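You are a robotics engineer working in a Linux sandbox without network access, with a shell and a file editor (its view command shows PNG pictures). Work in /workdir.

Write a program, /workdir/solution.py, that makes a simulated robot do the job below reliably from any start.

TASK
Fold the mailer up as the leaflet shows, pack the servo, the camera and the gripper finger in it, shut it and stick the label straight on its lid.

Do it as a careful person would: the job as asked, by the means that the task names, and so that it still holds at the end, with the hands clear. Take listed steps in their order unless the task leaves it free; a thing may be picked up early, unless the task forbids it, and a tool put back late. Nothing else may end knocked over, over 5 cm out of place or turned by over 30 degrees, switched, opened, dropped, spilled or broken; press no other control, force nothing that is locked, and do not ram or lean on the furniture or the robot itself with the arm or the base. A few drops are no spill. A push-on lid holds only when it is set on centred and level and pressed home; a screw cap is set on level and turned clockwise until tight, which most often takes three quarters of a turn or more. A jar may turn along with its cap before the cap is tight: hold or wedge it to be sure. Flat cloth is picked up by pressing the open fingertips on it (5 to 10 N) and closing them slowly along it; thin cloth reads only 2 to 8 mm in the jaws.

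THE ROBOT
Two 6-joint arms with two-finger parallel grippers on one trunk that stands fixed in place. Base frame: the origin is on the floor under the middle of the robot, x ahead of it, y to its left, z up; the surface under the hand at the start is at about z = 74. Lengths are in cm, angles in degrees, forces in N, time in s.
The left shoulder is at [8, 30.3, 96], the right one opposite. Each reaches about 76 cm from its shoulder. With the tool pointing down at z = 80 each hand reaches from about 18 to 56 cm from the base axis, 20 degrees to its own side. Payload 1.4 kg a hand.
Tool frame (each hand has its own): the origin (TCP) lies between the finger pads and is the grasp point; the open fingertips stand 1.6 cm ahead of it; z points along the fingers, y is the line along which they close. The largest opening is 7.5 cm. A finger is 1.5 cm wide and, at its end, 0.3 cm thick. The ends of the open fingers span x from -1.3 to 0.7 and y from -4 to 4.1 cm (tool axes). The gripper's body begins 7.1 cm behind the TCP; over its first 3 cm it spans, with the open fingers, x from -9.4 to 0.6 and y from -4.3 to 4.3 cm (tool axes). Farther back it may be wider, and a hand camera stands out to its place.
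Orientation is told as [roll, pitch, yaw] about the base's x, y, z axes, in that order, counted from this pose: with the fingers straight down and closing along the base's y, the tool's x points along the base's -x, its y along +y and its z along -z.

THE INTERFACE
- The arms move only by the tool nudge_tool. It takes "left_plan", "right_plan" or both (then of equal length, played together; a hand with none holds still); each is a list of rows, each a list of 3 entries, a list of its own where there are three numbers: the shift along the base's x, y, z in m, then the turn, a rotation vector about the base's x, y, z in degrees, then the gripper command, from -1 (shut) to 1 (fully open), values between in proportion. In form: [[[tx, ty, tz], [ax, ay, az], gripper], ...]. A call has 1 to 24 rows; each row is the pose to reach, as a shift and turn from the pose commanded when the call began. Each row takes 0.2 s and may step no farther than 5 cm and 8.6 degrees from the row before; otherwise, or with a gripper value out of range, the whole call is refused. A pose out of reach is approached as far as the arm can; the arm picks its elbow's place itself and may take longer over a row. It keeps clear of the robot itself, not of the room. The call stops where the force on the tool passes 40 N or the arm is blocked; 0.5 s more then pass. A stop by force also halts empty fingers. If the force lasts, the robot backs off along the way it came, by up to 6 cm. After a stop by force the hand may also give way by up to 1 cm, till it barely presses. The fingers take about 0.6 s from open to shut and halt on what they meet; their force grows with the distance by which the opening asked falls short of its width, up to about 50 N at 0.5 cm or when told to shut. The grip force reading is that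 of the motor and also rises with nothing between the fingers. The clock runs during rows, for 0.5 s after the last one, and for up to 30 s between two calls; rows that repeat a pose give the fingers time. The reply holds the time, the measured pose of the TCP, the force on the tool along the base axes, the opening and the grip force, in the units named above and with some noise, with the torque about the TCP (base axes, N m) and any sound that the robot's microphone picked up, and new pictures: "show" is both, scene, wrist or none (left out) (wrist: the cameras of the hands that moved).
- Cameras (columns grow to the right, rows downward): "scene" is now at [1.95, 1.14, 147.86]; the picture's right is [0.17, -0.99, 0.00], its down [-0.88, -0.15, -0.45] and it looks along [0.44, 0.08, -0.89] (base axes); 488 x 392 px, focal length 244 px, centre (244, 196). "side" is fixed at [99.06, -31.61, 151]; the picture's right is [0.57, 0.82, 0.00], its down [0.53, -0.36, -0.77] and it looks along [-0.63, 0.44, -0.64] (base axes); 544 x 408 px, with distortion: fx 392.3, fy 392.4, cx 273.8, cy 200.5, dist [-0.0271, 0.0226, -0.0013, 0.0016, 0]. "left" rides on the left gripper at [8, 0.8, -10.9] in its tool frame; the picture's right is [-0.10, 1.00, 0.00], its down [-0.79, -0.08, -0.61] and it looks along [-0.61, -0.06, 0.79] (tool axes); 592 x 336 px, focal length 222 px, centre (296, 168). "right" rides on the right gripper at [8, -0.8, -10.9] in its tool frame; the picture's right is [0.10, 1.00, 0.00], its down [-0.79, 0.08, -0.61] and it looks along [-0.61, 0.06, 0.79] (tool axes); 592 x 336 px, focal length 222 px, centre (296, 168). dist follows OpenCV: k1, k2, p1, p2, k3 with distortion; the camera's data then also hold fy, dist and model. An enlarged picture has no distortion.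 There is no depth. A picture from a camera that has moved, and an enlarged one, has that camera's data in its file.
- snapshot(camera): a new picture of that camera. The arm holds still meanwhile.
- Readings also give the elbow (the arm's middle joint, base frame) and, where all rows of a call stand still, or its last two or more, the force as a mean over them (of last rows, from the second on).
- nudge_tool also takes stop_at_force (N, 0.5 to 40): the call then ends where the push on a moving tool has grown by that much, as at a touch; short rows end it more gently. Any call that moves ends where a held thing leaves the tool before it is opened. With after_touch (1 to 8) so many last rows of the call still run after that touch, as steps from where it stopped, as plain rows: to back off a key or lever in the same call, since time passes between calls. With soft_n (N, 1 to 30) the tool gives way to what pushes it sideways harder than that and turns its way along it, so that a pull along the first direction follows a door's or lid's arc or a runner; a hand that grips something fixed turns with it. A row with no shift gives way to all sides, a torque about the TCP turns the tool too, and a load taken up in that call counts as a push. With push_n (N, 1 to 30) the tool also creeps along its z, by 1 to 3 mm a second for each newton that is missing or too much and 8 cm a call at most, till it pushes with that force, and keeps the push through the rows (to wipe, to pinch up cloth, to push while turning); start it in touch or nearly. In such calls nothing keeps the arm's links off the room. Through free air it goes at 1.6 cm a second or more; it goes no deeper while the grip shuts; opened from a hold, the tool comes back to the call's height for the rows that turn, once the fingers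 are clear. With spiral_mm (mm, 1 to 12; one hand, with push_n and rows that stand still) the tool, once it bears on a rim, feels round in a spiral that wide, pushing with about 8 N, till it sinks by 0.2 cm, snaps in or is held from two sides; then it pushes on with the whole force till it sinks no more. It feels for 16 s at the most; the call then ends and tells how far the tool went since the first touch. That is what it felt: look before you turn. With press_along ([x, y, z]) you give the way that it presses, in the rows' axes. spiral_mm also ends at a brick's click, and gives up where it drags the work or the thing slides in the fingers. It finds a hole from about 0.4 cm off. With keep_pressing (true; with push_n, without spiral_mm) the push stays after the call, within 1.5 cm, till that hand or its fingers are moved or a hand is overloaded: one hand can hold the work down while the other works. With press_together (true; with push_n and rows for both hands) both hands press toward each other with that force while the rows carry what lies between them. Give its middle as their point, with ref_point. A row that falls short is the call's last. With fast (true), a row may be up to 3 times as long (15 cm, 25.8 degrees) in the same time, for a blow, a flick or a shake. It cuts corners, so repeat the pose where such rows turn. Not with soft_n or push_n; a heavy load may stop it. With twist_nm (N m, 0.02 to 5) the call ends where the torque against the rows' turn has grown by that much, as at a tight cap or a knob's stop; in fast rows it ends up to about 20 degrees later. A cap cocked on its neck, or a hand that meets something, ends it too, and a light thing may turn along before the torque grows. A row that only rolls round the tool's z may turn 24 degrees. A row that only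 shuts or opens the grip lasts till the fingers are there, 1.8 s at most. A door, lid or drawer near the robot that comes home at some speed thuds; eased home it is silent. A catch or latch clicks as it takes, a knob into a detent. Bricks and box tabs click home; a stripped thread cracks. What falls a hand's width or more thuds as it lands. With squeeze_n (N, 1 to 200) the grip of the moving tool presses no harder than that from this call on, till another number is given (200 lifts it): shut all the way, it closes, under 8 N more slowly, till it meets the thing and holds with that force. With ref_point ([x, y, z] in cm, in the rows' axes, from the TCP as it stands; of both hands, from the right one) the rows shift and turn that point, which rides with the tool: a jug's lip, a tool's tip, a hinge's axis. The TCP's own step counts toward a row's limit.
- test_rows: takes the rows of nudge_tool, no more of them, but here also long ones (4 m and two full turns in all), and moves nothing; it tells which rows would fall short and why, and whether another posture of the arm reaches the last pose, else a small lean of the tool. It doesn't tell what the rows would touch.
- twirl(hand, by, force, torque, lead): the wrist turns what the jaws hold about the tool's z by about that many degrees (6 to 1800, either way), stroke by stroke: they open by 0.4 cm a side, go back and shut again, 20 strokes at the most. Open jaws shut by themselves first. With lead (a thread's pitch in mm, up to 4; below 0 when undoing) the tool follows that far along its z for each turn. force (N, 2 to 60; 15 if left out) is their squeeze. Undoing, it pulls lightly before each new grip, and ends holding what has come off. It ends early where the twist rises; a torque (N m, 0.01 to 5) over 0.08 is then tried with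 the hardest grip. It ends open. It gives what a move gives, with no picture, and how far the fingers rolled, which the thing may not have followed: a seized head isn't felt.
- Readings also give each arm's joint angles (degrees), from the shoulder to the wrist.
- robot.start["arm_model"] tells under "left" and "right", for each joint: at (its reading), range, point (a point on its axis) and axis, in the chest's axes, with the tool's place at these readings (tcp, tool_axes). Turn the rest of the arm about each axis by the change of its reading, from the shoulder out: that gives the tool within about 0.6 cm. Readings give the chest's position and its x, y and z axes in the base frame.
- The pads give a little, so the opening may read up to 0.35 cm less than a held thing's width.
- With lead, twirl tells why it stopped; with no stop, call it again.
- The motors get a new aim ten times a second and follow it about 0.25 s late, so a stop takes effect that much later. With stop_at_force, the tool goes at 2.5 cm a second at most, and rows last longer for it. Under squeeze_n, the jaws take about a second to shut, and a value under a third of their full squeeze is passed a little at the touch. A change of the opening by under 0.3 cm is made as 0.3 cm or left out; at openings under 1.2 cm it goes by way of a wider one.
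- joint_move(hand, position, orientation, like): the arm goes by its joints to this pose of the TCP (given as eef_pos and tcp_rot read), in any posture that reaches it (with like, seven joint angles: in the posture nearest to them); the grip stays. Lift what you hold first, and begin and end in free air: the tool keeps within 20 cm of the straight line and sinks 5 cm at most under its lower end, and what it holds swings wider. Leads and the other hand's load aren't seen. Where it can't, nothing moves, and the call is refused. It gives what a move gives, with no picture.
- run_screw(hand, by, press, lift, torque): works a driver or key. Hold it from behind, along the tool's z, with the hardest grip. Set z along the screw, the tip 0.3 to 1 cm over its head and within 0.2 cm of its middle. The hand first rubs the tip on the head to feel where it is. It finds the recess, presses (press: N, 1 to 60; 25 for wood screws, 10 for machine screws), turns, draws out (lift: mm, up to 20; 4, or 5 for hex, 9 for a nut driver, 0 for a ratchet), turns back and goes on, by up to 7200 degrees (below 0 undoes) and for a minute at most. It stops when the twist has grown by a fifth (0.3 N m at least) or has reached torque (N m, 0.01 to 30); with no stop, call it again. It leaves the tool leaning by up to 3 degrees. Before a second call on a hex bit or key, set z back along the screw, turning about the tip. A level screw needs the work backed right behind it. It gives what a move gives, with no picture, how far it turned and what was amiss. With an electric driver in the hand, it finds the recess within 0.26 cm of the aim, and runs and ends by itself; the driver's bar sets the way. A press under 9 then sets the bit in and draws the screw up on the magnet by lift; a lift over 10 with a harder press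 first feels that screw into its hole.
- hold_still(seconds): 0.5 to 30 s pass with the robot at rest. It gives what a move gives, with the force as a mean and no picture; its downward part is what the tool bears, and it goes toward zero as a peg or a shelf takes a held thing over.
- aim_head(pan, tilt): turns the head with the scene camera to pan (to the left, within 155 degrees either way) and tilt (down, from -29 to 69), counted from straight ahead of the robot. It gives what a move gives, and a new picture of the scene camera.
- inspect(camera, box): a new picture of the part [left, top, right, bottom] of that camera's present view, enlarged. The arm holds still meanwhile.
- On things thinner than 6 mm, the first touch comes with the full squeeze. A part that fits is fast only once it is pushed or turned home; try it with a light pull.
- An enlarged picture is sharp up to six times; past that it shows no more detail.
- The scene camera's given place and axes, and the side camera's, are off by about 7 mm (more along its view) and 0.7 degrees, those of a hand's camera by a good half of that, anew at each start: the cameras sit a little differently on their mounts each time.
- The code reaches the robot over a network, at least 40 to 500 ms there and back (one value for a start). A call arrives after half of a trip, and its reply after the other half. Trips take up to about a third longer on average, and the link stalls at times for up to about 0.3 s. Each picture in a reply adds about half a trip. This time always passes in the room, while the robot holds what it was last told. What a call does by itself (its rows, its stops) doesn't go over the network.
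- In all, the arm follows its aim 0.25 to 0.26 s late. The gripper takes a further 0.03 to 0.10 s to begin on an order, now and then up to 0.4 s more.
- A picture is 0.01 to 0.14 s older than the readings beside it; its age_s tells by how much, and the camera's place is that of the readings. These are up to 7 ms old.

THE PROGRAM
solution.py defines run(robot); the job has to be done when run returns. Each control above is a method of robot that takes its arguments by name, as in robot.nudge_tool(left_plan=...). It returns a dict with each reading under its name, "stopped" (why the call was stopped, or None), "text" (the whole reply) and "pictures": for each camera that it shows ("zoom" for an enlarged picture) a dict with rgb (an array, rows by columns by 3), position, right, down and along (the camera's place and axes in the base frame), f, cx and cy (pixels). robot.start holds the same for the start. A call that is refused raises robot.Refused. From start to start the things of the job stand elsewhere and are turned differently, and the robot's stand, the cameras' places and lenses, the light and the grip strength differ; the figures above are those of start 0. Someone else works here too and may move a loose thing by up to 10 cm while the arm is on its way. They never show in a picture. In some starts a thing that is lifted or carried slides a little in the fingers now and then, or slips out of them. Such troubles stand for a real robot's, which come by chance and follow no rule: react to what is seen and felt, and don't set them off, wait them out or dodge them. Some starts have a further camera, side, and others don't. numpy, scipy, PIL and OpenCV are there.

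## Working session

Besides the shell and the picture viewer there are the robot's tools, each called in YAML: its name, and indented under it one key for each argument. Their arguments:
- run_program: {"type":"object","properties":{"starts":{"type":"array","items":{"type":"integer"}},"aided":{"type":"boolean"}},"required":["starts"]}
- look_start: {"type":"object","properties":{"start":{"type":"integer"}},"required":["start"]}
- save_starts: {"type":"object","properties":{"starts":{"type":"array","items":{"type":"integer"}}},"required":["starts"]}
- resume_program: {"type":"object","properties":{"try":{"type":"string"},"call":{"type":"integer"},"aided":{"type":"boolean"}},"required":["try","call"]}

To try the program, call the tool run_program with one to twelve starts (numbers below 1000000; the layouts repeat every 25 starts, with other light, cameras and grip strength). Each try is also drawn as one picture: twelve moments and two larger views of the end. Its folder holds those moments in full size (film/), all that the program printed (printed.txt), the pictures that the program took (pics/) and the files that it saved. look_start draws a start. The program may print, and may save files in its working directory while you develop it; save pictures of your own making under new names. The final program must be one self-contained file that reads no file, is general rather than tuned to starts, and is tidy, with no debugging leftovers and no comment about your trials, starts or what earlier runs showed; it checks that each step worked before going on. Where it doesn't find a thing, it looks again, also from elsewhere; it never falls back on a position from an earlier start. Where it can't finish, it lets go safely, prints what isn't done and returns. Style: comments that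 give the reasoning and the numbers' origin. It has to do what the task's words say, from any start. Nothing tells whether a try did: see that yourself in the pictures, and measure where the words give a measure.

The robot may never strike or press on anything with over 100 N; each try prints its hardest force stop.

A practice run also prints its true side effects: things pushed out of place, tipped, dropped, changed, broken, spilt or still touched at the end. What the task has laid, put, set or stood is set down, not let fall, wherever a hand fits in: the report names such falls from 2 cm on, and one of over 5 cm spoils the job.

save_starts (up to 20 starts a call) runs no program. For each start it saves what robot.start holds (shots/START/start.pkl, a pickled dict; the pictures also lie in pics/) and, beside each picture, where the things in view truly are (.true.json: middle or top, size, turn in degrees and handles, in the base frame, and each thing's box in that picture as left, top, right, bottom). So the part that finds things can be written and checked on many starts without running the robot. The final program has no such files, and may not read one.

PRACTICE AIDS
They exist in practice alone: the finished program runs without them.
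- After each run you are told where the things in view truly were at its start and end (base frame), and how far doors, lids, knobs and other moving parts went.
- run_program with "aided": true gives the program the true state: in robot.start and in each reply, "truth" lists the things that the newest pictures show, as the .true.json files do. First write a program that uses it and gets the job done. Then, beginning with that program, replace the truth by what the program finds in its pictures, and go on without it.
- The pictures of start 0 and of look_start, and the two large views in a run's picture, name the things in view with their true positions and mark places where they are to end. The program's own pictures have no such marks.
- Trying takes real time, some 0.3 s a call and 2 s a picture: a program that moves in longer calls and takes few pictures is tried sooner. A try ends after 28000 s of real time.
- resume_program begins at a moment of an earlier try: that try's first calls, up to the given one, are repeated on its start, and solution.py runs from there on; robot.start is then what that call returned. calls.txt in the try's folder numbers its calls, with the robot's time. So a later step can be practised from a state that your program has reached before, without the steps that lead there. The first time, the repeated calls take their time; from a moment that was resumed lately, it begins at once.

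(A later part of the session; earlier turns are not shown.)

```bash
cd /workdir; ls; ls dev; cat dev/base.py; cat dev/bot1.py
```

```text
dev
pics
runs
shots
solution.py
start0
a1.py
a2.py
base.py
bot0.py
bot1.py
cal9.pkl
dry.py
e1.py
e10.py
e11.py
e12.py
e13.py
e14.py
e15.py
e2.py
e3.py
e4.py
e5.py
e6.py
e7.py
e8.py
e9.py
fit0.py
kin.py
last.sh
leaf.png
ls_truth.py
sheet_a.png
sheet_b.png
t.png
top.py
vis.py
import numpy as np
import cv2
from scipy.spatial.transform import Rotation
from scipy.optimize import least_squares

HANDS = ('left', 'right')
DOWN = np.diag([-1.0, 1.0, -1.0])


def vec(*a):
    return np.array(a, float)


def unit(v):
    v = np.asarray(v, float)
    return v / np.linalg.norm(v)


def turn(axis, degrees):
    return cv2.Rodrigues(unit(axis) * np.radians(degrees))[0]


def rotvec(R):
    return np.degrees(Rotation.from_matrix(R).as_rotvec())


def from_rotvec(v):
    return cv2.Rodrigues(np.radians(np.asarray(v, float)))[0]


def from_rpy(rpy):
    return Rotation.from_euler('xyz', rpy, degrees=True).as_matrix() @ DOWN


def to_rpy(R):
    return Rotation.from_matrix(R @ DOWN).as_euler('xyz', degrees=True)


def pose(p, R=np.eye(3)):
    T = np.eye(4)
    T[:3, :3], T[:3, 3] = R, p
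    return T


def inv(T):
    return pose(-T[:3, :3].T @ T[:3, 3], T[:3, :3].T)


def apply(T, p):
    return np.asarray(p, float) @ T[:3, :3].T + T[:3, 3]


def between(A, B, s):
    return pose(A[:3, 3] + s * (B[:3, 3] - A[:3, 3]),
                from_rotvec(s * rotvec(B[:3, :3] @ A[:3, :3].T)) @ A[:3, :3])


class Chain:
    """The six turning joints of one arm, from robot.start['arm_model']."""

    def __init__(self, model, chest):
        use = [0, 1, 3, 4, 5, 6]
        self.at = np.array(model['at'])[use]
        self.range = np.array(model['range'])[use]
        self.point = np.array(model['point'])[use] + chest
        self.axis = np.array([unit(model['axis'][i]) for i in use])
        u, _, vt = np.linalg.svd(np.array(model['tool_axes']).T)
        self.tool = pose(np.array(model['tcp']) + chest, u @ vt)

    def forward(self, q):
        T = np.eye(4)
        points, axes = np.empty((6, 3)), np.empty((6, 3))
        for i in range(6):
            points[i], axes[i] = apply(T, self.point[i]), T[:3, :3] @ self.axis[i]
            R = cv2.Rodrigues(self.axis[i] * np.radians(q[i] - self.at[i]))[0]
            T = T @ pose(self.point[i] - R @ self.point[i], R)
        return T @ self.tool, points, axes

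    def solve(self, T, q, rounds=40):
        q = np.array(q, float)
        for _ in range(rounds):
            now, points, axes = self.forward(q)
            e = np.r_[T[:3, 3] - now[:3, 3], 15 * cv2.Rodrigues(T[:3, :3] @ now[:3, :3].T)[0].ravel()]
            if np.linalg.norm(e) < 0.005:
                break
            J = np.c_[np.cross(axes, now[:3, 3] - points), 15 * axes].T
            step = np.degrees(np.linalg.solve(J.T @ J + 0.5 * np.eye(6), J.T @ e))
            q = np.clip(q + step * min(1, 25 / np.abs(step).max()), *self.range.T)
        return q, np.linalg.norm(e)
import json,pickle,sys
np.set_printoptions(suppress=True,linewidth=220,precision=2)
LOGF=open('log.txt','w',buffering=1)
def log(*a): print(*a,file=LOGF)
def sv(name,p): cv2.imwrite(name+'.png',p['rgb'][:,:,::-1])
SHORT={'mailer front wall':'F','mailer back wall':'B','mailer lid':'lid','mailer tuck flap':'tuck'}
for sd in ('left','right'):
    for a,b_ in (('front ear','fe'),('back ear','be'),('outer wall','o'),('wall top','t'),('inner wall','i'),('lid wing','w')): SHORT[f'mailer {sd} {a}']=sd[0].upper()+b_
def tool(z,x=None,y=None):
    z=unit(z)
    if x is None: x=np.cross(y,z)
    x=unit(np.array(x)-z*(np.array(x)@z)); return np.c_[x,np.cross(z,x),z]
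TIP=vec(0.05,0,1.6)
KP=vec(80,80,80,10,10,10)
class Bot:
    def __init__(s,robot,st,offs,state=None):
        s.robot=robot; s.r=robot.start
        s.ch={h:Chain(st['arm_model'][h],np.array(st['chest position'])) for h in HANDS}
        s.cams=dict(st["pictures"]); s.offs=offs; s.st=st
        s.cmd={h:s.read(h) for h in HANDS}
        s.grip={h:float(np.clip(s.r[h+'_finger_gap']/3.75-1,-1,1)) for h in HANDS}
        s.n=0; s.k=0; s.states={}
        if state: s.cmd,s.grip,s.n,s.M=state
    def read(s,h): return pose(s.r[h+'_eef_pos'],from_rpy(s.r[h+'_tcp_rot']))
    def q(s,h): return np.array(s.r[h+'_joint angles'])[[0,1,3,4,5,6]]
    def to_true(s,h,T):
        q,e=s.ch[h].solve(T,s.q(h)); return s.ch[h].forward(q+s.offs[h])[0]@inv(s.ch[h].forward(q)[0])@T
    def to_read(s,h,T,F=None):
        q,e=s.ch[h].solve(T,s.q(h))
        if e>0.1: raise RuntimeError(f'unreachable {h} {apply(inv(s.M)@T,TIP)} {q} {e:.2f}')
        now,pts,ax=s.ch[h].forward(q); dq=0
        if F is not None:
            dq=np.degrees(np.cross(ax,apply(T,TIP)-pts)/100@(s.M[:3,:3]@np.array(F,float))/KP)
        return s.ch[h].forward(q-s.offs[h]+dq)[0]@inv(now)@T
    def true(s,h): return s.to_true(h,s.read(h))
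    def at(s,p,R,tip=TIP):
        return s.M@pose(np.array(p,float)-R@tip,R)
    def tip(s,h,tip=TIP): return apply(inv(s.M)@s.true(h),tip)
    def call(s,name,**k):
        r=getattr(s.robot,name)(**k); s.n+=1
        if 'left_eef_pos' in r: s.r=r
        s.truth={t['name']:t for t in r.get('truth',[])}
        s.last=r
        extra=[l for l in r['text'].split('\n') if not l.startswith(('t:','left_','right_','chest','head','left joints allow','right joints allow','truth','taken')) and 'times; it has' not in l and 'Enlarged' not in l]
        if extra: log('   #',s.n,extra)
        return r
    def save(s):
        s.states[s.n]=(dict(s.cmd),dict(s.grip),s.n,s.M); pickle.dump(s.states,open('states.pkl','wb'))
    def go(s,left=None,right=None,step=3.,ang=7.,hold=0,**k):
        paths={h:p for h,p in (('left',left),('right',right)) if p is not None}
        for h,p in paths.items():
            if not isinstance(p,list): p=[p]
            p=[w if isinstance(w,tuple) else (w,None) for w in p]
            paths[h]=[(None if w[0] is None else s.to_read(h,w[0],*w[2:]),w[1]) for w in p]
        n=max(len(p) for p in paths.values())
        rows={h:[] for h in paths}; last={h:s.cmd[h] for h in paths}; g=dict(s.grip)
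        for i in range(n):
            tgt={h:p[min(i,len(p)-1)] for h,p in paths.items()}
            tgt={h:(last[h] if T is None else T,gg) for h,(T,gg) in tgt.items()}
            m=1
            for h,(T,gg) in tgt.items():
                m=max(m,int(np.ceil(np.linalg.norm(T[:3,3]-last[h][:3,3])/step)),int(np.ceil(np.linalg.norm(rotvec(T[:3,:3]@last[h][:3,:3].T))/ang)))
            for h,(T,gg) in tgt.items():
                if gg is not None: g[h]=gg
                rows[h]+=[(between(last[h],T,(j+1)/m),g[h]) for j in range(m)]
                last[h]=T
        for h in rows: rows[h]+=[rows[h][-1]]*hold
        N=len(next(iter(rows.values())))
        for a in range(0,N,24):
            plans={h+'_plan':[[((T[:3,3]-s.cmd[h][:3,3])/100).tolist(),rotvec(T[:3,:3]@s.cmd[h][:3,:3].T).tolist(),float(gg)] for T,gg in rows[h][a:a+24]] for h in rows}
            r=s.call('nudge_tool',**plans,**k)
            for h in rows: s.cmd[h],s.grip[h]=rows[h][a:a+24][-1]
            if r['stopped'] or 'out of reach' in r['text']:
                log('   stopped',r['stopped'])
                for h in rows: s.cmd[h]=s.read(h)
                s.save(); raise RuntimeError('stopped')
        s.save()
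        return r
    def angles(s,r=None):
        t={t['name']:t for t in (r or s.last).get('truth',[])}
        out=' '.join(f"{SHORT[k]}={t[k]['now']:g}" for k in SHORT if k in t and abs(t[k]['now'])>0.4)
        if 'mailer' in t: out+=f" M={t['mailer']['centre']},{t['mailer']['yaw']},{t['mailer']['tilt']}"
        return out
    def show(s,tag,hands=HANDS,tip=TIP):
        for h in hands:
            T=s.read(h); C=s.cmd[h]
            log(s.n,tag,h[0],'t',s.r['t'],'tip',s.tip(h,tip),'F',(s.M[:3,:3].T@s.r[h+'_ft_force']).round(1),'gap',s.r[h+'_finger_gap'],s.angles() if h==hands[-1] else '')
    def zoom(s,cam,p,size,name=None):
        P=s.cams[cam]
        d=apply(s.M,p)-P['position']; z=d@P['along']
        u=P['cx']+P['f']*(d@P['right'])/z; v=P['cy']+P['f']*(d@P['down'])/z; w=size/2*P['f']/z
        H,W=P['rgb'].shape[:2]; hh=w*H/W
        u=np.clip(u,w,W-w); v=np.clip(v,hh,H-hh)
        r=s.call('inspect',camera=cam,box=[int(u-w),int(v-hh),int(u+w),int(v+hh)])
        s.k+=1; sv(f'z{s.k:02d}_{s.n}_{name or cam}',r['pictures']['zoom']); log(s.n,'pic',s.k,name,s.angles()); s.save()
        return r['pictures']['zoom']
    def sync(s):
        if 'mailer' in getattr(s,'truth',{}):
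            t=s.truth['mailer']; c=np.array(t['centre']); yaw=t['yaw']; num=den=0
            for k,w in s.truth.items():
                if 'pivot' in w and k.endswith('outer wall'):
                    p=turn([0,0,1],-yaw)@(w['pivot']-c); num+=p[1]*p[0]; den+=p[0]**2
                if 'pivot' in w and k.endswith(('inner wall','wall top')) and abs(w['pivot'][2]-74.15)<0.2:
                    p=turn([0,0,1],-yaw)@(w['pivot']-c); num+=p[1]*p[0]; den+=p[0]**2
            if den: yaw+=np.clip(np.degrees(num/den),-.5,.5)
            s.M=pose([c[0],c[1],74.],turn([0,0,1],yaw))
    def ang(s,k):
        for n,t in getattr(s,'truth',{}).items():
            if SHORT.get(n)==k: return t['now']
        return 0
def tipzoom(b,h,tip,w=50,name='tip'):
    P=b.cams[h]; C=inv(pose(b.st[h+'_eef_pos'],from_rpy(b.st[h+'_tcp_rot'])))@pose(P['position'],np.c_[P['right'],P['down'],P['along']])
    d=apply(inv(C),tip); u=P['cx']+P['f']*d[0]/d[2]; v=P['cy']+P['f']*d[1]/d[2]; hh=w*336/592
    r=b.call('inspect',camera=h,box=[int(u-w),int(v-hh),int(u+w),int(v+hh)])
    b.k+=1; sv(f'z{b.k:02d}_{b.n}_{name}',r['pictures']['zoom']); b.save()
def resume(robot,run,start,offs):
    import glob
    d=glob.glob(f'/workdir/runs/{run:03d}_*')[0]
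    S=pickle.load(open(d+'/states.pkl','rb')); st=pickle.load(open(f'/workdir/shots/{start}/start.pkl','rb'))
    k=min(S,key=lambda k:sum(np.abs(S[k][0][h][:3,3]-robot.start[h+'_eef_pos']).sum() for h in HANDS)) if CALL is None else max(k for k in S if k<=CALL)
    b=Bot(robot,st,offs,S[k]); b.n=CALL or k; b.last=robot.start; b.truth={t['name']:t for t in robot.start.get('truth',[])}
    return b
```

```bash
cd /workdir/dev; cat e13.py; echo ------; cat e15.py; echo ------; cat dry.py; echo -----; cat last.sh; echo ----; cat vis.py; echo ----; cat fit0.py
```

```text
OFFS={'left':vec(0.82,-0.67,1.67,-2.29,1.29,0.36),'right':vec(-0.67,0.52,-0.3,0.51,-0.91,-4.87)}
SG={'left':-1,'right':1}
def run(robot):
    b=Bot(robot,robot.start,OFFS); b.M=pose([41.5,-2.2,74.0],turn([0,0,1],-100.2))
    gap=2; g=gap/3.75-1; f=9; AL=8
    def fr(h,al):
        a=np.radians(al); R=tool([-SG[h]*np.sin(a),0,-np.cos(a)],x=[0,-1,0]); return R,vec(0.05,SG[h]*np.sign(R[0,1])*gap/2,1.6)
    def both(u,z,F=(0,0),**k):
        b.go(**{h:(b.at([SG[h]*u,-9,z],*fr(h,AL)),g,[-SG[h]*F[0],0,F[1]]) for h in HANDS},**k)
    def show(tag):
        for h in HANDS: b.show(tag,[h],fr(h,AL)[1])
    both(16.6,12); both(16.6,1.8); both(16.6,0,(0,-4),step=0.35); show('down')
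    both(15.2,0,(2,-4),step=0.35); both(15.1,0,(f,-3),step=0.35); show('push')
    for an in (5,10,15,20,25,30,35,40,50,60,70):
        t=np.radians(an)
        both(9.4+5.7*np.cos(t),5.7*np.sin(t),(f*np.cos(t)+3*np.sin(t),-f*np.sin(t)+3*np.cos(t)),step=0.35); show(f'arc{an}')
        if an>15 and max(b.ang('Lfe'),b.ang('Rfe'))<2: break
    b.zoom('scene',[0,0,2],60)
    both(14,7,step=1); show('off'); both(16,10); show('off')
    b.call('hold_still',seconds=2); show('2s')
    b.call('hold_still',seconds=10); show('12s')
    b.zoom('scene',[0,0,2],60)
------
OFFS={'left':vec(0.82,-0.67,1.67,-2.29,1.29,0.36),'right':vec(-0.67,0.52,-0.3,0.51,-0.91,-4.87)}
SG={'left':-1,'right':1}
CALL=19
def run(robot):
    b=resume(robot,19,9,OFFS); b.sync()
    def fr(h):
        a=np.radians(28); R=tool([-SG[h]*np.sin(a),0,-np.cos(a)],x=[0,-1,0]); return R,vec(0.05,-SG[h]*np.sign(R[0,1])*0.3,1.6)
    def both(pts,F=None,**k):
        b.go(**{h:[(b.at([SG[h]*u,-9.3,z],*fr(h)),-1,F) for u,z in pts] for h in HANDS},**k)
    def pt(an):
        t=np.radians(an)
        return (9.5+5.3*np.cos(t)-0.3*max(0,np.cos(t))+0.9*max(0,-np.cos(t)),0.15+5.3*np.sin(t)-1*min(1,np.sin(t)*2)+(0.5 if an>160 else 0))
    both([(17,7),(16.5,2),(15,1.8)])
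    for an,wait in ((100,0),(100,0),(100,0),(100,5),(100,20),(180,0),(180,5)):
        b.sync()
        ts=list(np.arange(40,an,15))+[an]
        both([pt(t) for t in ts],step=1.5); b.show(f'arc{an}',['right'],fr('right')[1])
        if an==180: both([pt(an)],[0,0,-6]); b.show(f'press',['right'],fr('right')[1])
        if wait: b.call('hold_still',seconds=wait); b.show(f'held{wait}',['right'],fr('right')[1])
        both([pt(t) for t in ts[::-1] if t>=55]+[(14.5,2.5)],step=1.5); b.show(f'back',['right'],fr('right')[1])
    b.call('hold_still',seconds=15); b.show(f'later',['right'],fr('right')[1])
------
import sys,pickle,os,runpy,numpy as np
sys.path.insert(0,'/workdir/dev')
from base import *
class Fake:
    class Refused(Exception): pass
    def __init__(s,n):
        s.start=pickle.load(open(f'/workdir/shots/{n}/start.pkl','rb')); s.r=dict(s.start); s.r['text']=''
        s.ch={h:Chain(s.start['arm_model'][h],np.array(s.start['chest position'])) for h in HANDS}
        s.T={h:pose(s.r[h+'_eef_pos'],from_rpy(s.r[h+'_tcp_rot'])) for h in HANDS}
        s.q={h:np.array(s.r[h+'_joint angles'])[[0,1,3,4,5,6]] for h in HANDS}
    def nudge_tool(s,left_plan=None,right_plan=None,**k):
        s.r=dict(s.r)
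        for h,pl in (('left',left_plan),('right',right_plan)):
            if pl is None: continue
            T0=s.T[h]
            for i,(d,a,g) in enumerate(pl):
                T=pose(T0[:3,3]+100*np.array(d),from_rotvec(a)@T0[:3,:3]); q,e=s.ch[h].solve(T,s.q[h])
                if e>0.1: print('ROW SHORT',h,i,T[:3,3].round(1),q.round(0),e)
                s.T[h],s.q[h]=T,q
            s.r[h+'_eef_pos']=T[:3,3].tolist(); s.r[h+'_tcp_rot']=to_rpy(T[:3,:3]).tolist(); s.r[h+'_joint angles']=np.insert(q,2,0).tolist(); s.r[h+'_finger_gap']=3.75*(g+1)
        s.r['t']+=0.5+0.2*len(left_plan or right_plan)
        return s.r
    def __getattr__(s,n):
        def f(**k):
            r=dict(s.r); r['pictures']=dict(s.start['pictures'],zoom=s.start['pictures']['scene']); return r
        return f
os.makedirs('/tmp/dry',exist_ok=True); os.chdir('/tmp/dry')
R=Fake(int(sys.argv[1])); runpy.run_path('/workdir/solution.py')['run'](R); print('dry ok',R.r['t'])
-----
#!/bin/bash
# usage: last.sh [cols] [scale]
d=$(ls -d /workdir/runs/* | tail -1); echo $d; date; cut -c1-230 $d/log.txt
cd /workdir/dev; python3 -c "
from vis import *
import glob,os
f=sorted(glob.glob('$d/z*.png'))
if f: sheet(f,${1:-4},'t.png',${2:-0.8},[os.path.basename(x)[:-4] for x in f])"
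----
from base import *
def cam_T(P): return pose(P['position'],np.c_[P['right'],P['down'],P['along']])
def proj(P,X,T=None):
    T=cam_T(P) if T is None else T
    c=(np.asarray(X,float)-T[:3,3])@T[:3,:3]
    return c[...,:2]/c[...,2:]*P['f']+[P['cx'],P['cy']]
def sheet(ims,cols,name,scale=1.,labels=None):
    ims=[cv2.imread(i) if isinstance(i,str) else i for i in ims]
    h,w=ims[0].shape[:2]; h=int(h*scale); w=int(w*scale)
    ims=[cv2.resize(i,(w,h),interpolation=cv2.INTER_AREA if scale<1 else cv2.INTER_CUBIC) for i in ims]
    for k,i in enumerate(ims): cv2.putText(i,str(labels[k] if labels else k),(4,16),0,0.5,(0,255,255),1)
    while len(ims)%cols: ims.append(np.zeros_like(ims[0]))
    cv2.imwrite(name,np.vstack([np.hstack(ims[r:r+cols]) for r in range(0,len(ims),cols)]))
def rect(P,T,ra,rb,S=30,a=0,b=1,off=0,grid=2,gamma=0.7,cT=None):
    A,B=np.meshgrid(np.arange(ra[0],ra[1],1/S),np.arange(rb[1],rb[0],-1/S))
    X=np.zeros(A.shape+(3,)); X[...,a]=A; X[...,b]=B; X[...,3-a-b]=off
    uv=proj(P,apply(T,X),cT).astype(np.float32)
    im=cv2.remap(P['rgb'][:,:,::-1],uv[...,0]-.5,uv[...,1]-.5,cv2.INTER_CUBIC)
    im=(255*(im/255.)**gamma).astype(np.uint8)
    if grid:
        for x in range(int(ra[0]),int(ra[1])+1):
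            if x%grid==0:
                c=int(round((x-ra[0])*S)); im[:,min(c,im.shape[1]-1)]=im[:,min(c,im.shape[1]-1)]*0.75; cv2.putText(im,str(x),(c+2,12),0,0.4,(0,0,255),1)
        for y in range(int(rb[0]),int(rb[1])+1):
            if y%grid==0:
                c=int(round((rb[1]-y)*S)); im[min(c,im.shape[0]-1)]=im[min(c,im.shape[0]-1)]*0.75; cv2.putText(im,str(y),(2,c-2),0,0.4,(0,0,255),1)
    return im
----
from vis import *
from scipy.ndimage import map_coordinates
HALF=[(0,31.05),(6.0,31.05),(7.1,30.75),(7.92,29.93),(8.22,28.8),(8.22,24.89),(8.72,24.89),(8.72,24.2),(14.6,22.15),(14.6,18.2),(13.6,16.6),(12.4,15.05),(11.3,14.15),(10,13.45),(8.8,13.2),(8.72,12.95),(9.55,12.95),(9.55,12.75),(12.75,12.5),(15.28,11.15),(15.28,6.85),(14.9,6.4),(16.72,6.28),(16.72,5.9),(24.0,5.55),(24.0,4.4),(24.25,4.2),(24.25,2.2),(24,2.0),(24,-2.0),(24.25,-2.2),(24.25,-4.2),(24,-4.4),(24.0,-5.55),(16.72,-5.9),(16.72,-6.28),(14.9,-6.4),(15.28,-6.85),(15.28,-11.2),(12.75,-12.55),(9.55,-12.8),(9.55,-12.97),(1.1,-12.97),(0.78,-12.2),(0,-11.87)]
OUT=np.array(HALF+[(-u,v) for u,v in HALF[-2:0:-1]])
def samples(poly,step=0.5,trim=0.25):
    P=[];N=[]
    for a,b in zip(poly,np.roll(poly,-1,0)):
        L=np.linalg.norm(b-a)
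        if L<0.9: continue
        d=(b-a)/L
        for s in np.linspace(trim,L-trim,max(1,int(L/step))):
            P.append(a+s*d);N.append([-d[1],d[0]])
    return np.array(P),np.array(N)
SP,SN=samples(OUT)
def chroma(rgb):
    f=cv2.GaussianBlur(rgb.astype(np.float32),(0,0),0.6)
    return (f[...,0]-f[...,1])/(f.sum(2)+30), f.mean(2)
def edges(P,C,M,reach,ch):
    # C: camera pose, M: mailer pose (z at table)
    cm=apply(inv(M),C[:3,3])
    z=np.where(((cm[:2]-SP)*SN).sum(1)>0,0.0,0.28)
    X=apply(M,np.c_[SP,z]); X2=apply(M,np.c_[SP+0.05*np.c_[SN[:,1],-SN[:,0]],z]); X3=apply(M,np.c_[SP+0.05*SN,z])
    dep=(X-C[:3,3])@C[:3,2]
    uv=proj(P,X,C); t=proj(P,X2,C)-uv; n=np.c_[-t[:,1],t[:,0]]; n/=np.linalg.norm(n,axis=1)[:,None]
    n*=np.sign(((proj(P,X3,C)-uv)*n).sum(1))[:,None]
    s=np.arange(-reach-3,reach+3.01,0.5)
    pts=uv[:,None]+s[None,:,None]*n[:,None]
    c=map_coordinates(ch[0],[pts[...,1]-.5,pts[...,0]-.5],order=1,cval=np.nan)
    br=map_coordinates(ch[1],[pts[...,1]-.5,pts[...,0]-.5],order=1,cval=np.nan)
    hi,lo=0.06,-0.07
    res=[]
    for i in range(len(X)):
        if dep[i]<3: continue
        ci=c[i]; inner=ci[:-12]; outer=ci[12:]
        good=(inner>0.03)&(outer<-0.035)&(br[i][12:]>45)&(br[i][:-12]>30)
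        if not good.any(): continue
        k=np.where(good)[0]; k=k[np.argmin(np.abs(s[k+6]))]
        a,b=k,k
        while a>0 and good[a-1]: a-=1
        while b<len(good)-1 and good[b+1]: b+=1
        k=(a+b)//2
        seg=ci[k:k+13]; w=np.clip((seg-seg[-1])/(seg[0]-seg[-1]),0,1)
        pos=s[k]+0.5*(w.sum()-0.5)
        res.append((i,pos))
    if not res: return None
    i=np.array([r[0] for r in res]); pos=np.array([r[1] for r in res])
    return np.c_[SP,z][i],uv[i]+pos[:,None]*n[i],n[i]
def dT(x): return pose(x[:3],from_rotvec(x[3:]))
def fit_cam(P,M,C0=None,reaches=(30,14,6,3)):
    C0=cam_T(P) if C0 is None else C0; ch=chroma(P['rgb']); x=np.zeros(6)
    for reach in reaches:
        X,uv,n=edges(P,C0@dT(x),M,reach,ch); Xw=apply(M,X)
        f=lambda x:np.r_[((proj(P,Xw,C0@dT(x))-uv)*n).sum(1),x[:3]*0.2,x[3:]*0.05]
        x=least_squares(f,x,loss='cauchy',f_scale=max(0.5,reach/5)).x
    r=f(x)[:-6]
    return C0@dT(x),len(r),np.median(np.abs(r)),(X,uv,n,r)
```

View /workdir/dev/leaf.png

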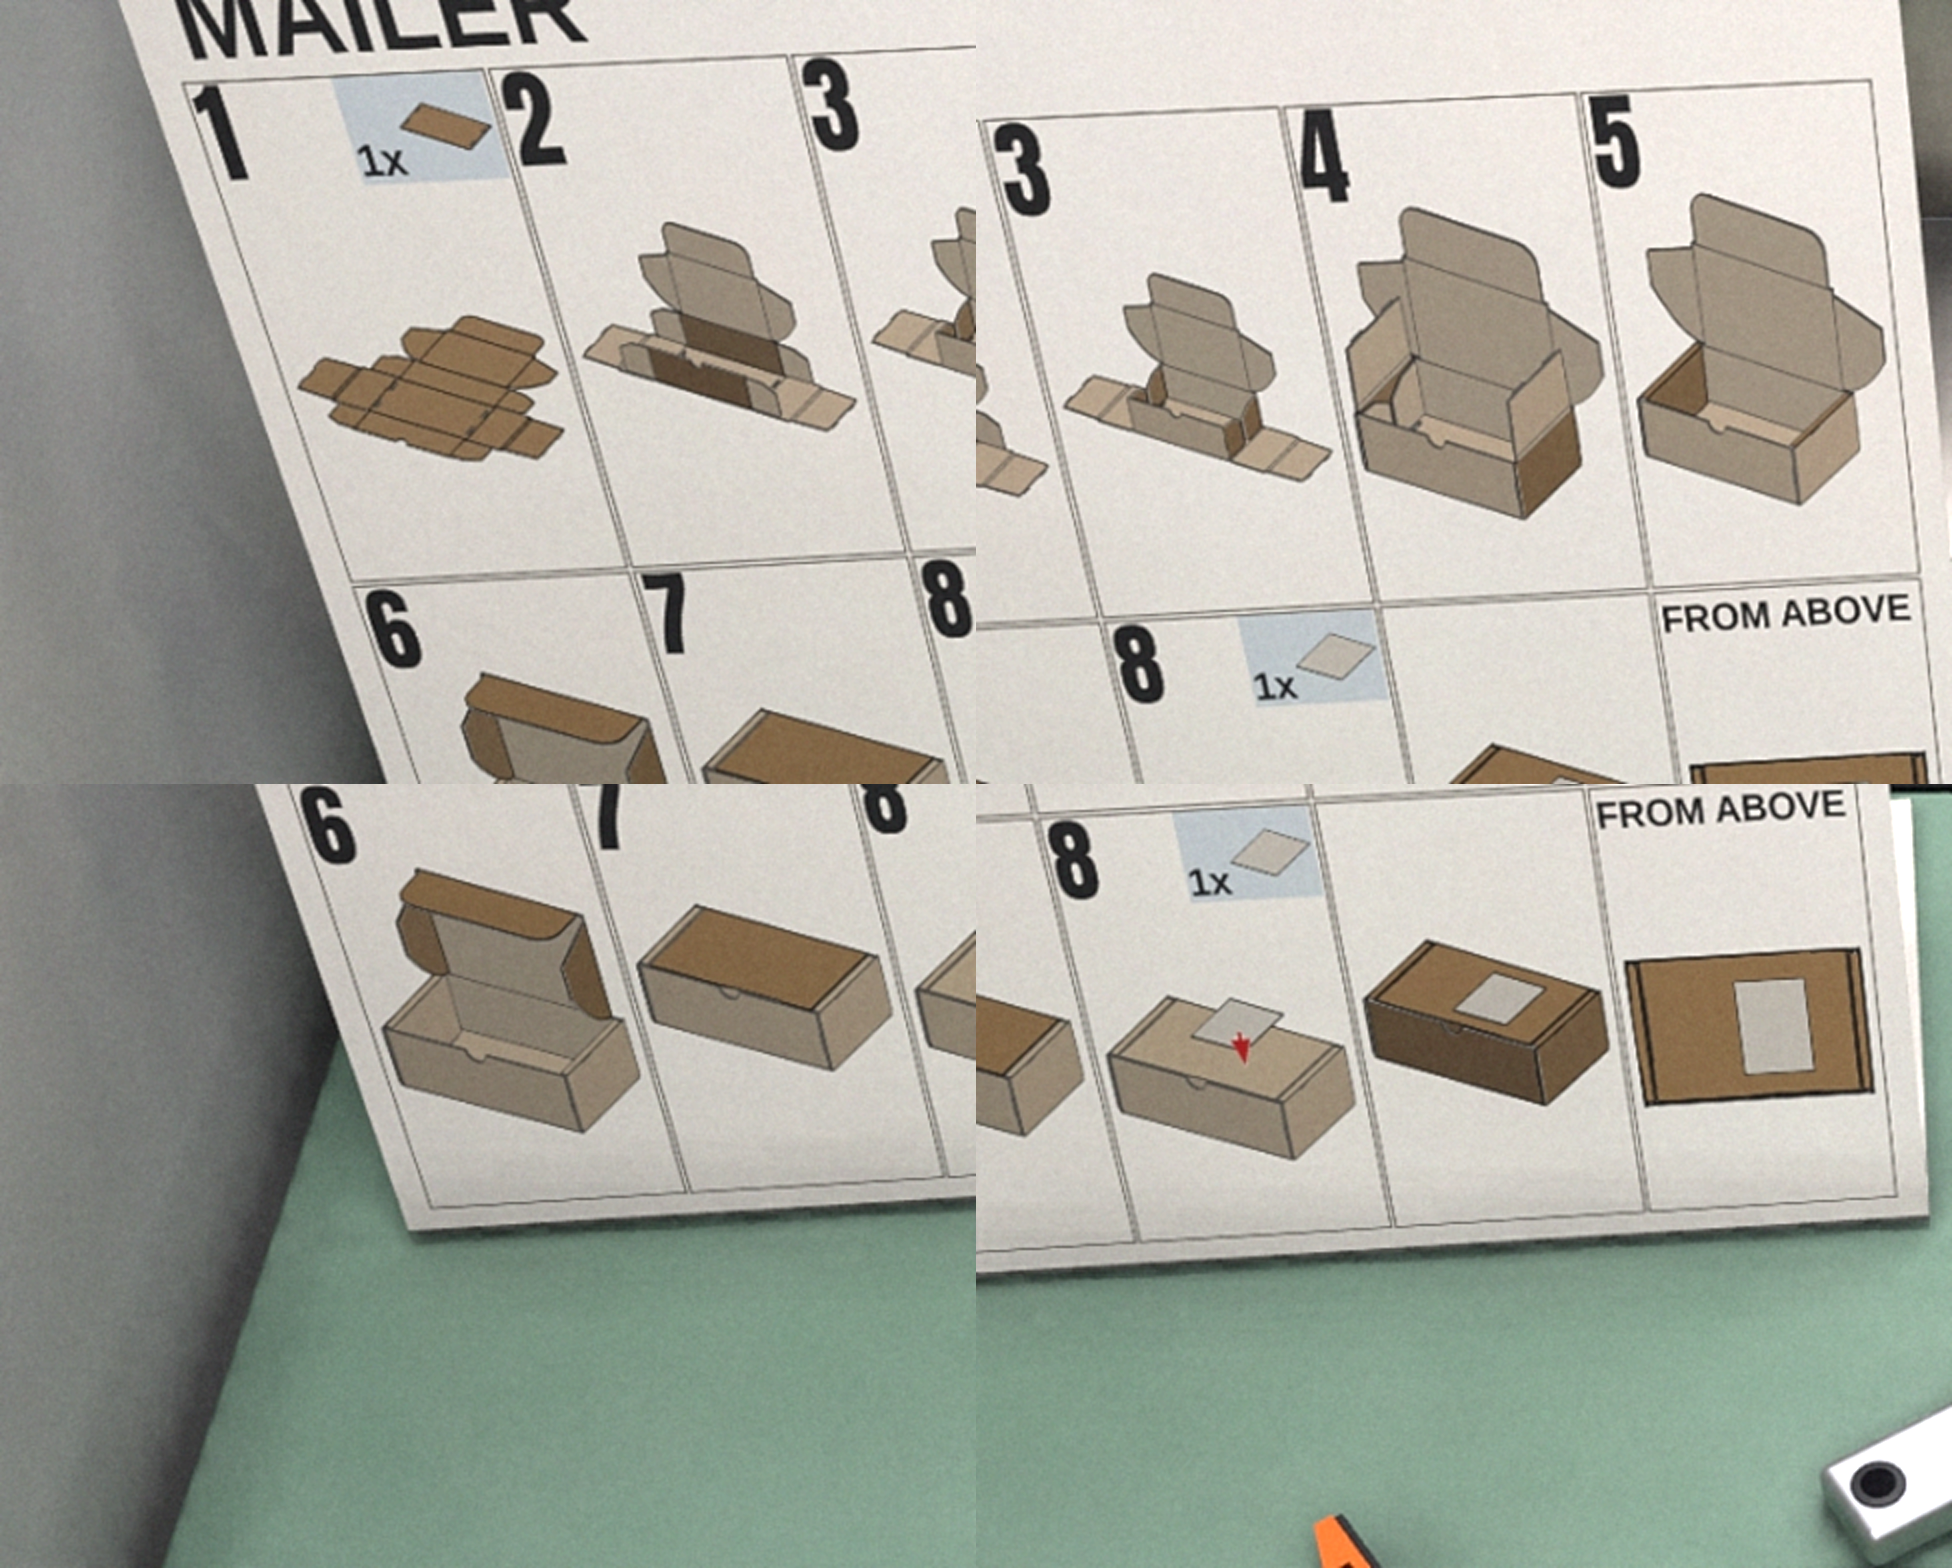

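View /workdir/start0/pics/000_scene.png

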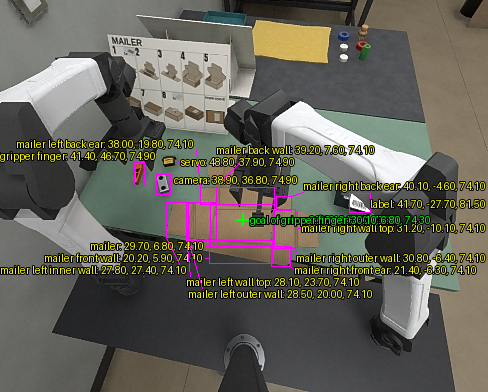

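View /workdir/dev/sheet_a.png

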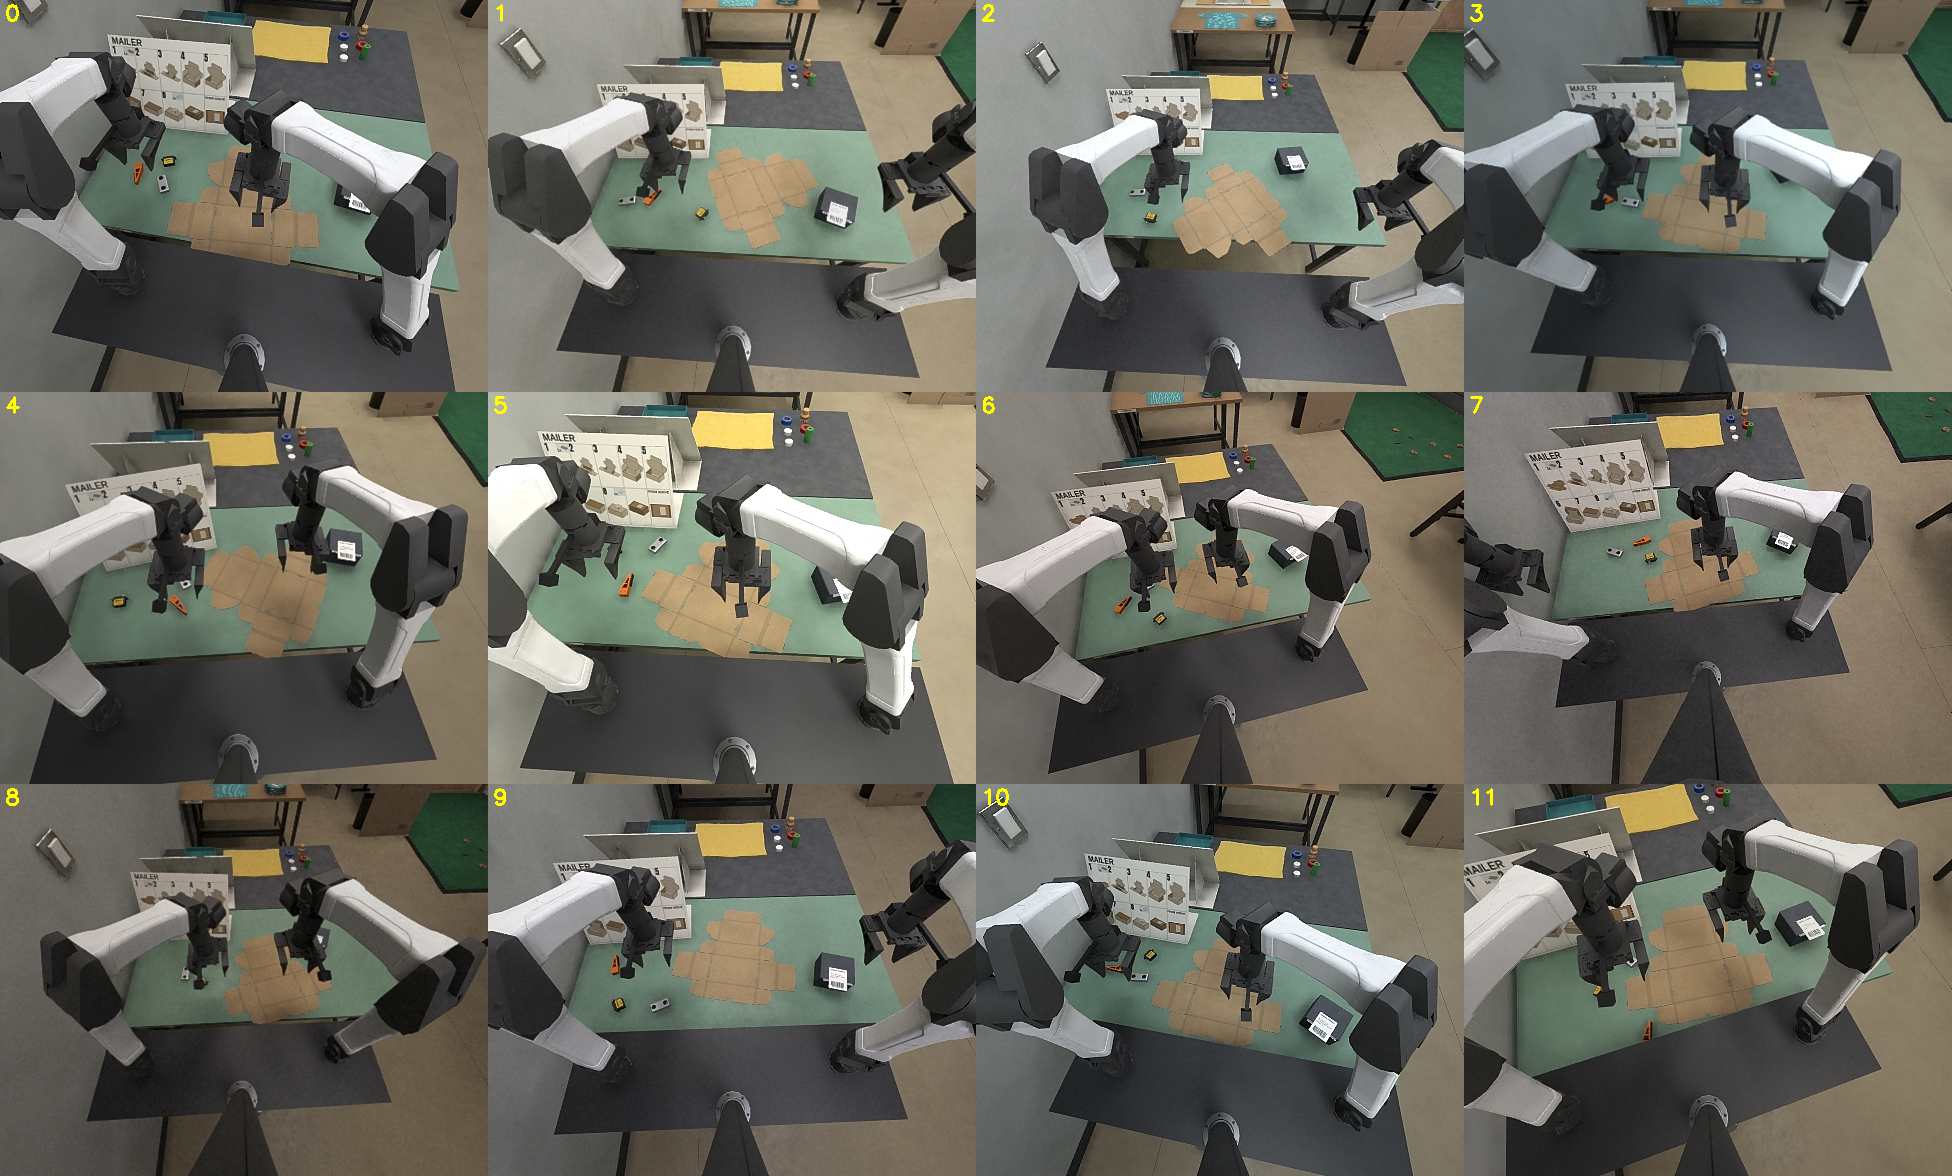

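```bash
cd /workdir/dev; cat top.py; cat a2.py; cat e12.py; cat ls_truth.py; python3 ls_truth.py 2>/dev/null | head -40
```

```text
from vis import *
import pickle
ims=[]
for s in range(25):
    st=pickle.load(open(f'../shots/{s}/start.pkl','rb'))
    T=pose([0,0,74],turn([0,0,1],-90))
    a=rect(st['pictures']['scene'],T,(-70,80),(0,90),S=2.6,grid=10)
    ims.append(a)
sheet(ims,5,'t.png')
from fit0 import *
from kin import *
data=pickle.load(open('cal9.pkl','rb'))
def camtool(h):
    s=1 if h=='left' else -1
    return None
for h in HANDS:
    D=[d for d in data if d[0]==h]; ch=CH[h]
    K=[inv(ch.forward(d[1])[0])@d[3] for d in D]
    K0=pose(np.mean([k[:3,3] for k in K],0),Rotation.from_matrix([k[:3,:3] for k in K]).mean().as_matrix())
    print(K0.round(4),np.std([k[:3,3] for k in K],0))
    def grav(q):
        T,p,a=ch.forward(q)
        coms=[(p[1]+p[2])/2,(p[2]+p[3])/2,p[3],p[4],apply(T,[-4.4,0,-9])]; m=[1.3,1.0,0.45,0.4,0.75]; js=[1,2,3,4,5]
        tau=np.zeros(6)
        for c,mm,j in zip(coms,m,js):
            for i in range(j+1): tau[i]+=a[i]@np.cross((c-p[i])/100,[0,0,-9.81*mm])
        return tau
    qs=[ch.solve(d[3]@inv(K0),d[1])[0] for d in D]
    taus=[grav(q) for q in qs]
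    for mode in (0,1,2):
        def f(x):
            r=[]
            for d,q,t in zip(D,qs,taus):
                dq=x[:6]+(x[12:18]*t if mode>=1 else 0)+(x[18:24]*np.tanh(t/0.05) if mode==2 else 0)
                C=ch.forward(q+dq)[0]@K0@dT(x[6:12])
                a=C@inv(K0); b=d[4]@inv(K0)
                r+=list(a[:3,3]-b[:3,3])+list(0.2*rotvec(a[:3,:3]@b[:3,:3].T))
            return np.r_[r,x[:6]*0.01,x[6:9]*0.1,x[9:12]*0.1,x[12:]*0.02]
        x=least_squares(f,np.zeros(24)).x
        r=f(x)[:-24].reshape(-1,6)
        print(h,mode,x,'rms',r[:,:3].std(0),r[:,3:].std(0)*5)
    for d,q,t,rr in zip(D,qs,taus,r):
        qt=ch.solve(d[4]@inv(K0@dT(x[6:12])),q)[0]
        print(qt-q,t,rr[:3],rr[3:]*5)
OFFS={'left':vec(0.82,-0.67,1.67,-2.29,1.29,0.36),'right':vec(-0.67,0.52,-0.3,0.51,-0.91,-4.87)}
SG={'left':-1,'right':1}
def run(robot):
    b=Bot(robot,robot.start,OFFS); b.M=pose([41.5,-2.2,74.0],turn([0,0,1],-100.2))
    RH=tool([-0.4,0.1,-1],x=[1,0,0]); tl=vec(0.6,0,1.6)
    gap=4.5; g=gap/3.75-1; f=6; h='left'; s=-1
    R0=tool([0,0,-1],x=[-s,0,0]); tip=vec(0.4,np.sign(R0[1,1])*(gap/2+0.15),1.6); tA=tip*[1,-1,1]
    def R(be,ro,ga): return turn([0,0,1],s*ga)@turn([1,0,0],ro)@turn([0,1,0],s*be)@R0
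    at=lambda u,z,*a:b.at([s*u,0.8,z],R(*a),tip); H=['left']
    a0=(3,-5,12)
    b.go(right=(b.at([0,0,8],RH,tl),-1),left=(at(25.8,10,*a0),g))
    b.go(right=b.at([0,0,1.5],RH,tl),left=at(25.8,1.8,*a0))
    b.go(right=(b.at([0,0,0.3],RH,tl),-1,[0,0,-3]),left=(at(25.8,0,*a0),g,[0,0,-4]),step=0.35); b.show('press',tip=tip)
    b.go(right=(b.at([0,0,0.3],RH,tl),-1,[0,0,-20]),left=(at(24,0,*a0),g,[0,0,-4]),step=0.5); b.show('press',tip=tip)
    b.go(left=(at(24,0,*a0),g,[-s*f,0,-4]),step=0.35); b.show('push',H,tip); tipzoom(b,h,vec(0,0,1.6),w=70,name='push')
    for z,a in ((1,a0),(1.7,a0),(2,(10,8,12)),(2,(20,18,12)),(2,(28,20,12)),(2,(28,20,0)),(2,(28,20,-12)),(2,(28,20,-24))):
        b.go(left=(at(23.8,z,*a),g,[-s*f,0,1]),step=0.4,ang=4); b.show(f'{z}{a}',H,tip); log('   A',b.tip(h,tA)); tipzoom(b,h,vec(0,0,1.6),w=70,name='r')
    b.go(left=(at(22,3,28,10,-10),g),step=0.5); b.show('in',H,tip); tipzoom(b,h,vec(0,0,1.6),w=70,name='in')
    b.go(left=(at(20,4,28,0,0),g),step=0.5); b.show('in',H,tip); tipzoom(b,h,vec(0,0,1.6),w=70,name='in')
import json,glob,sys,pickle
def truth(s):
    T={}
    for f in glob.glob(f'/workdir/shots/{s}/pics/*.true.json'):
        for t in json.load(open(f))['things']:
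            T[t['name']]=t
    return T
if __name__=='__main__':
    T=truth(int(sys.argv[1]))
    for k in sorted(T):
        t=dict(T[k]); t.pop('box',None); print(t)
```

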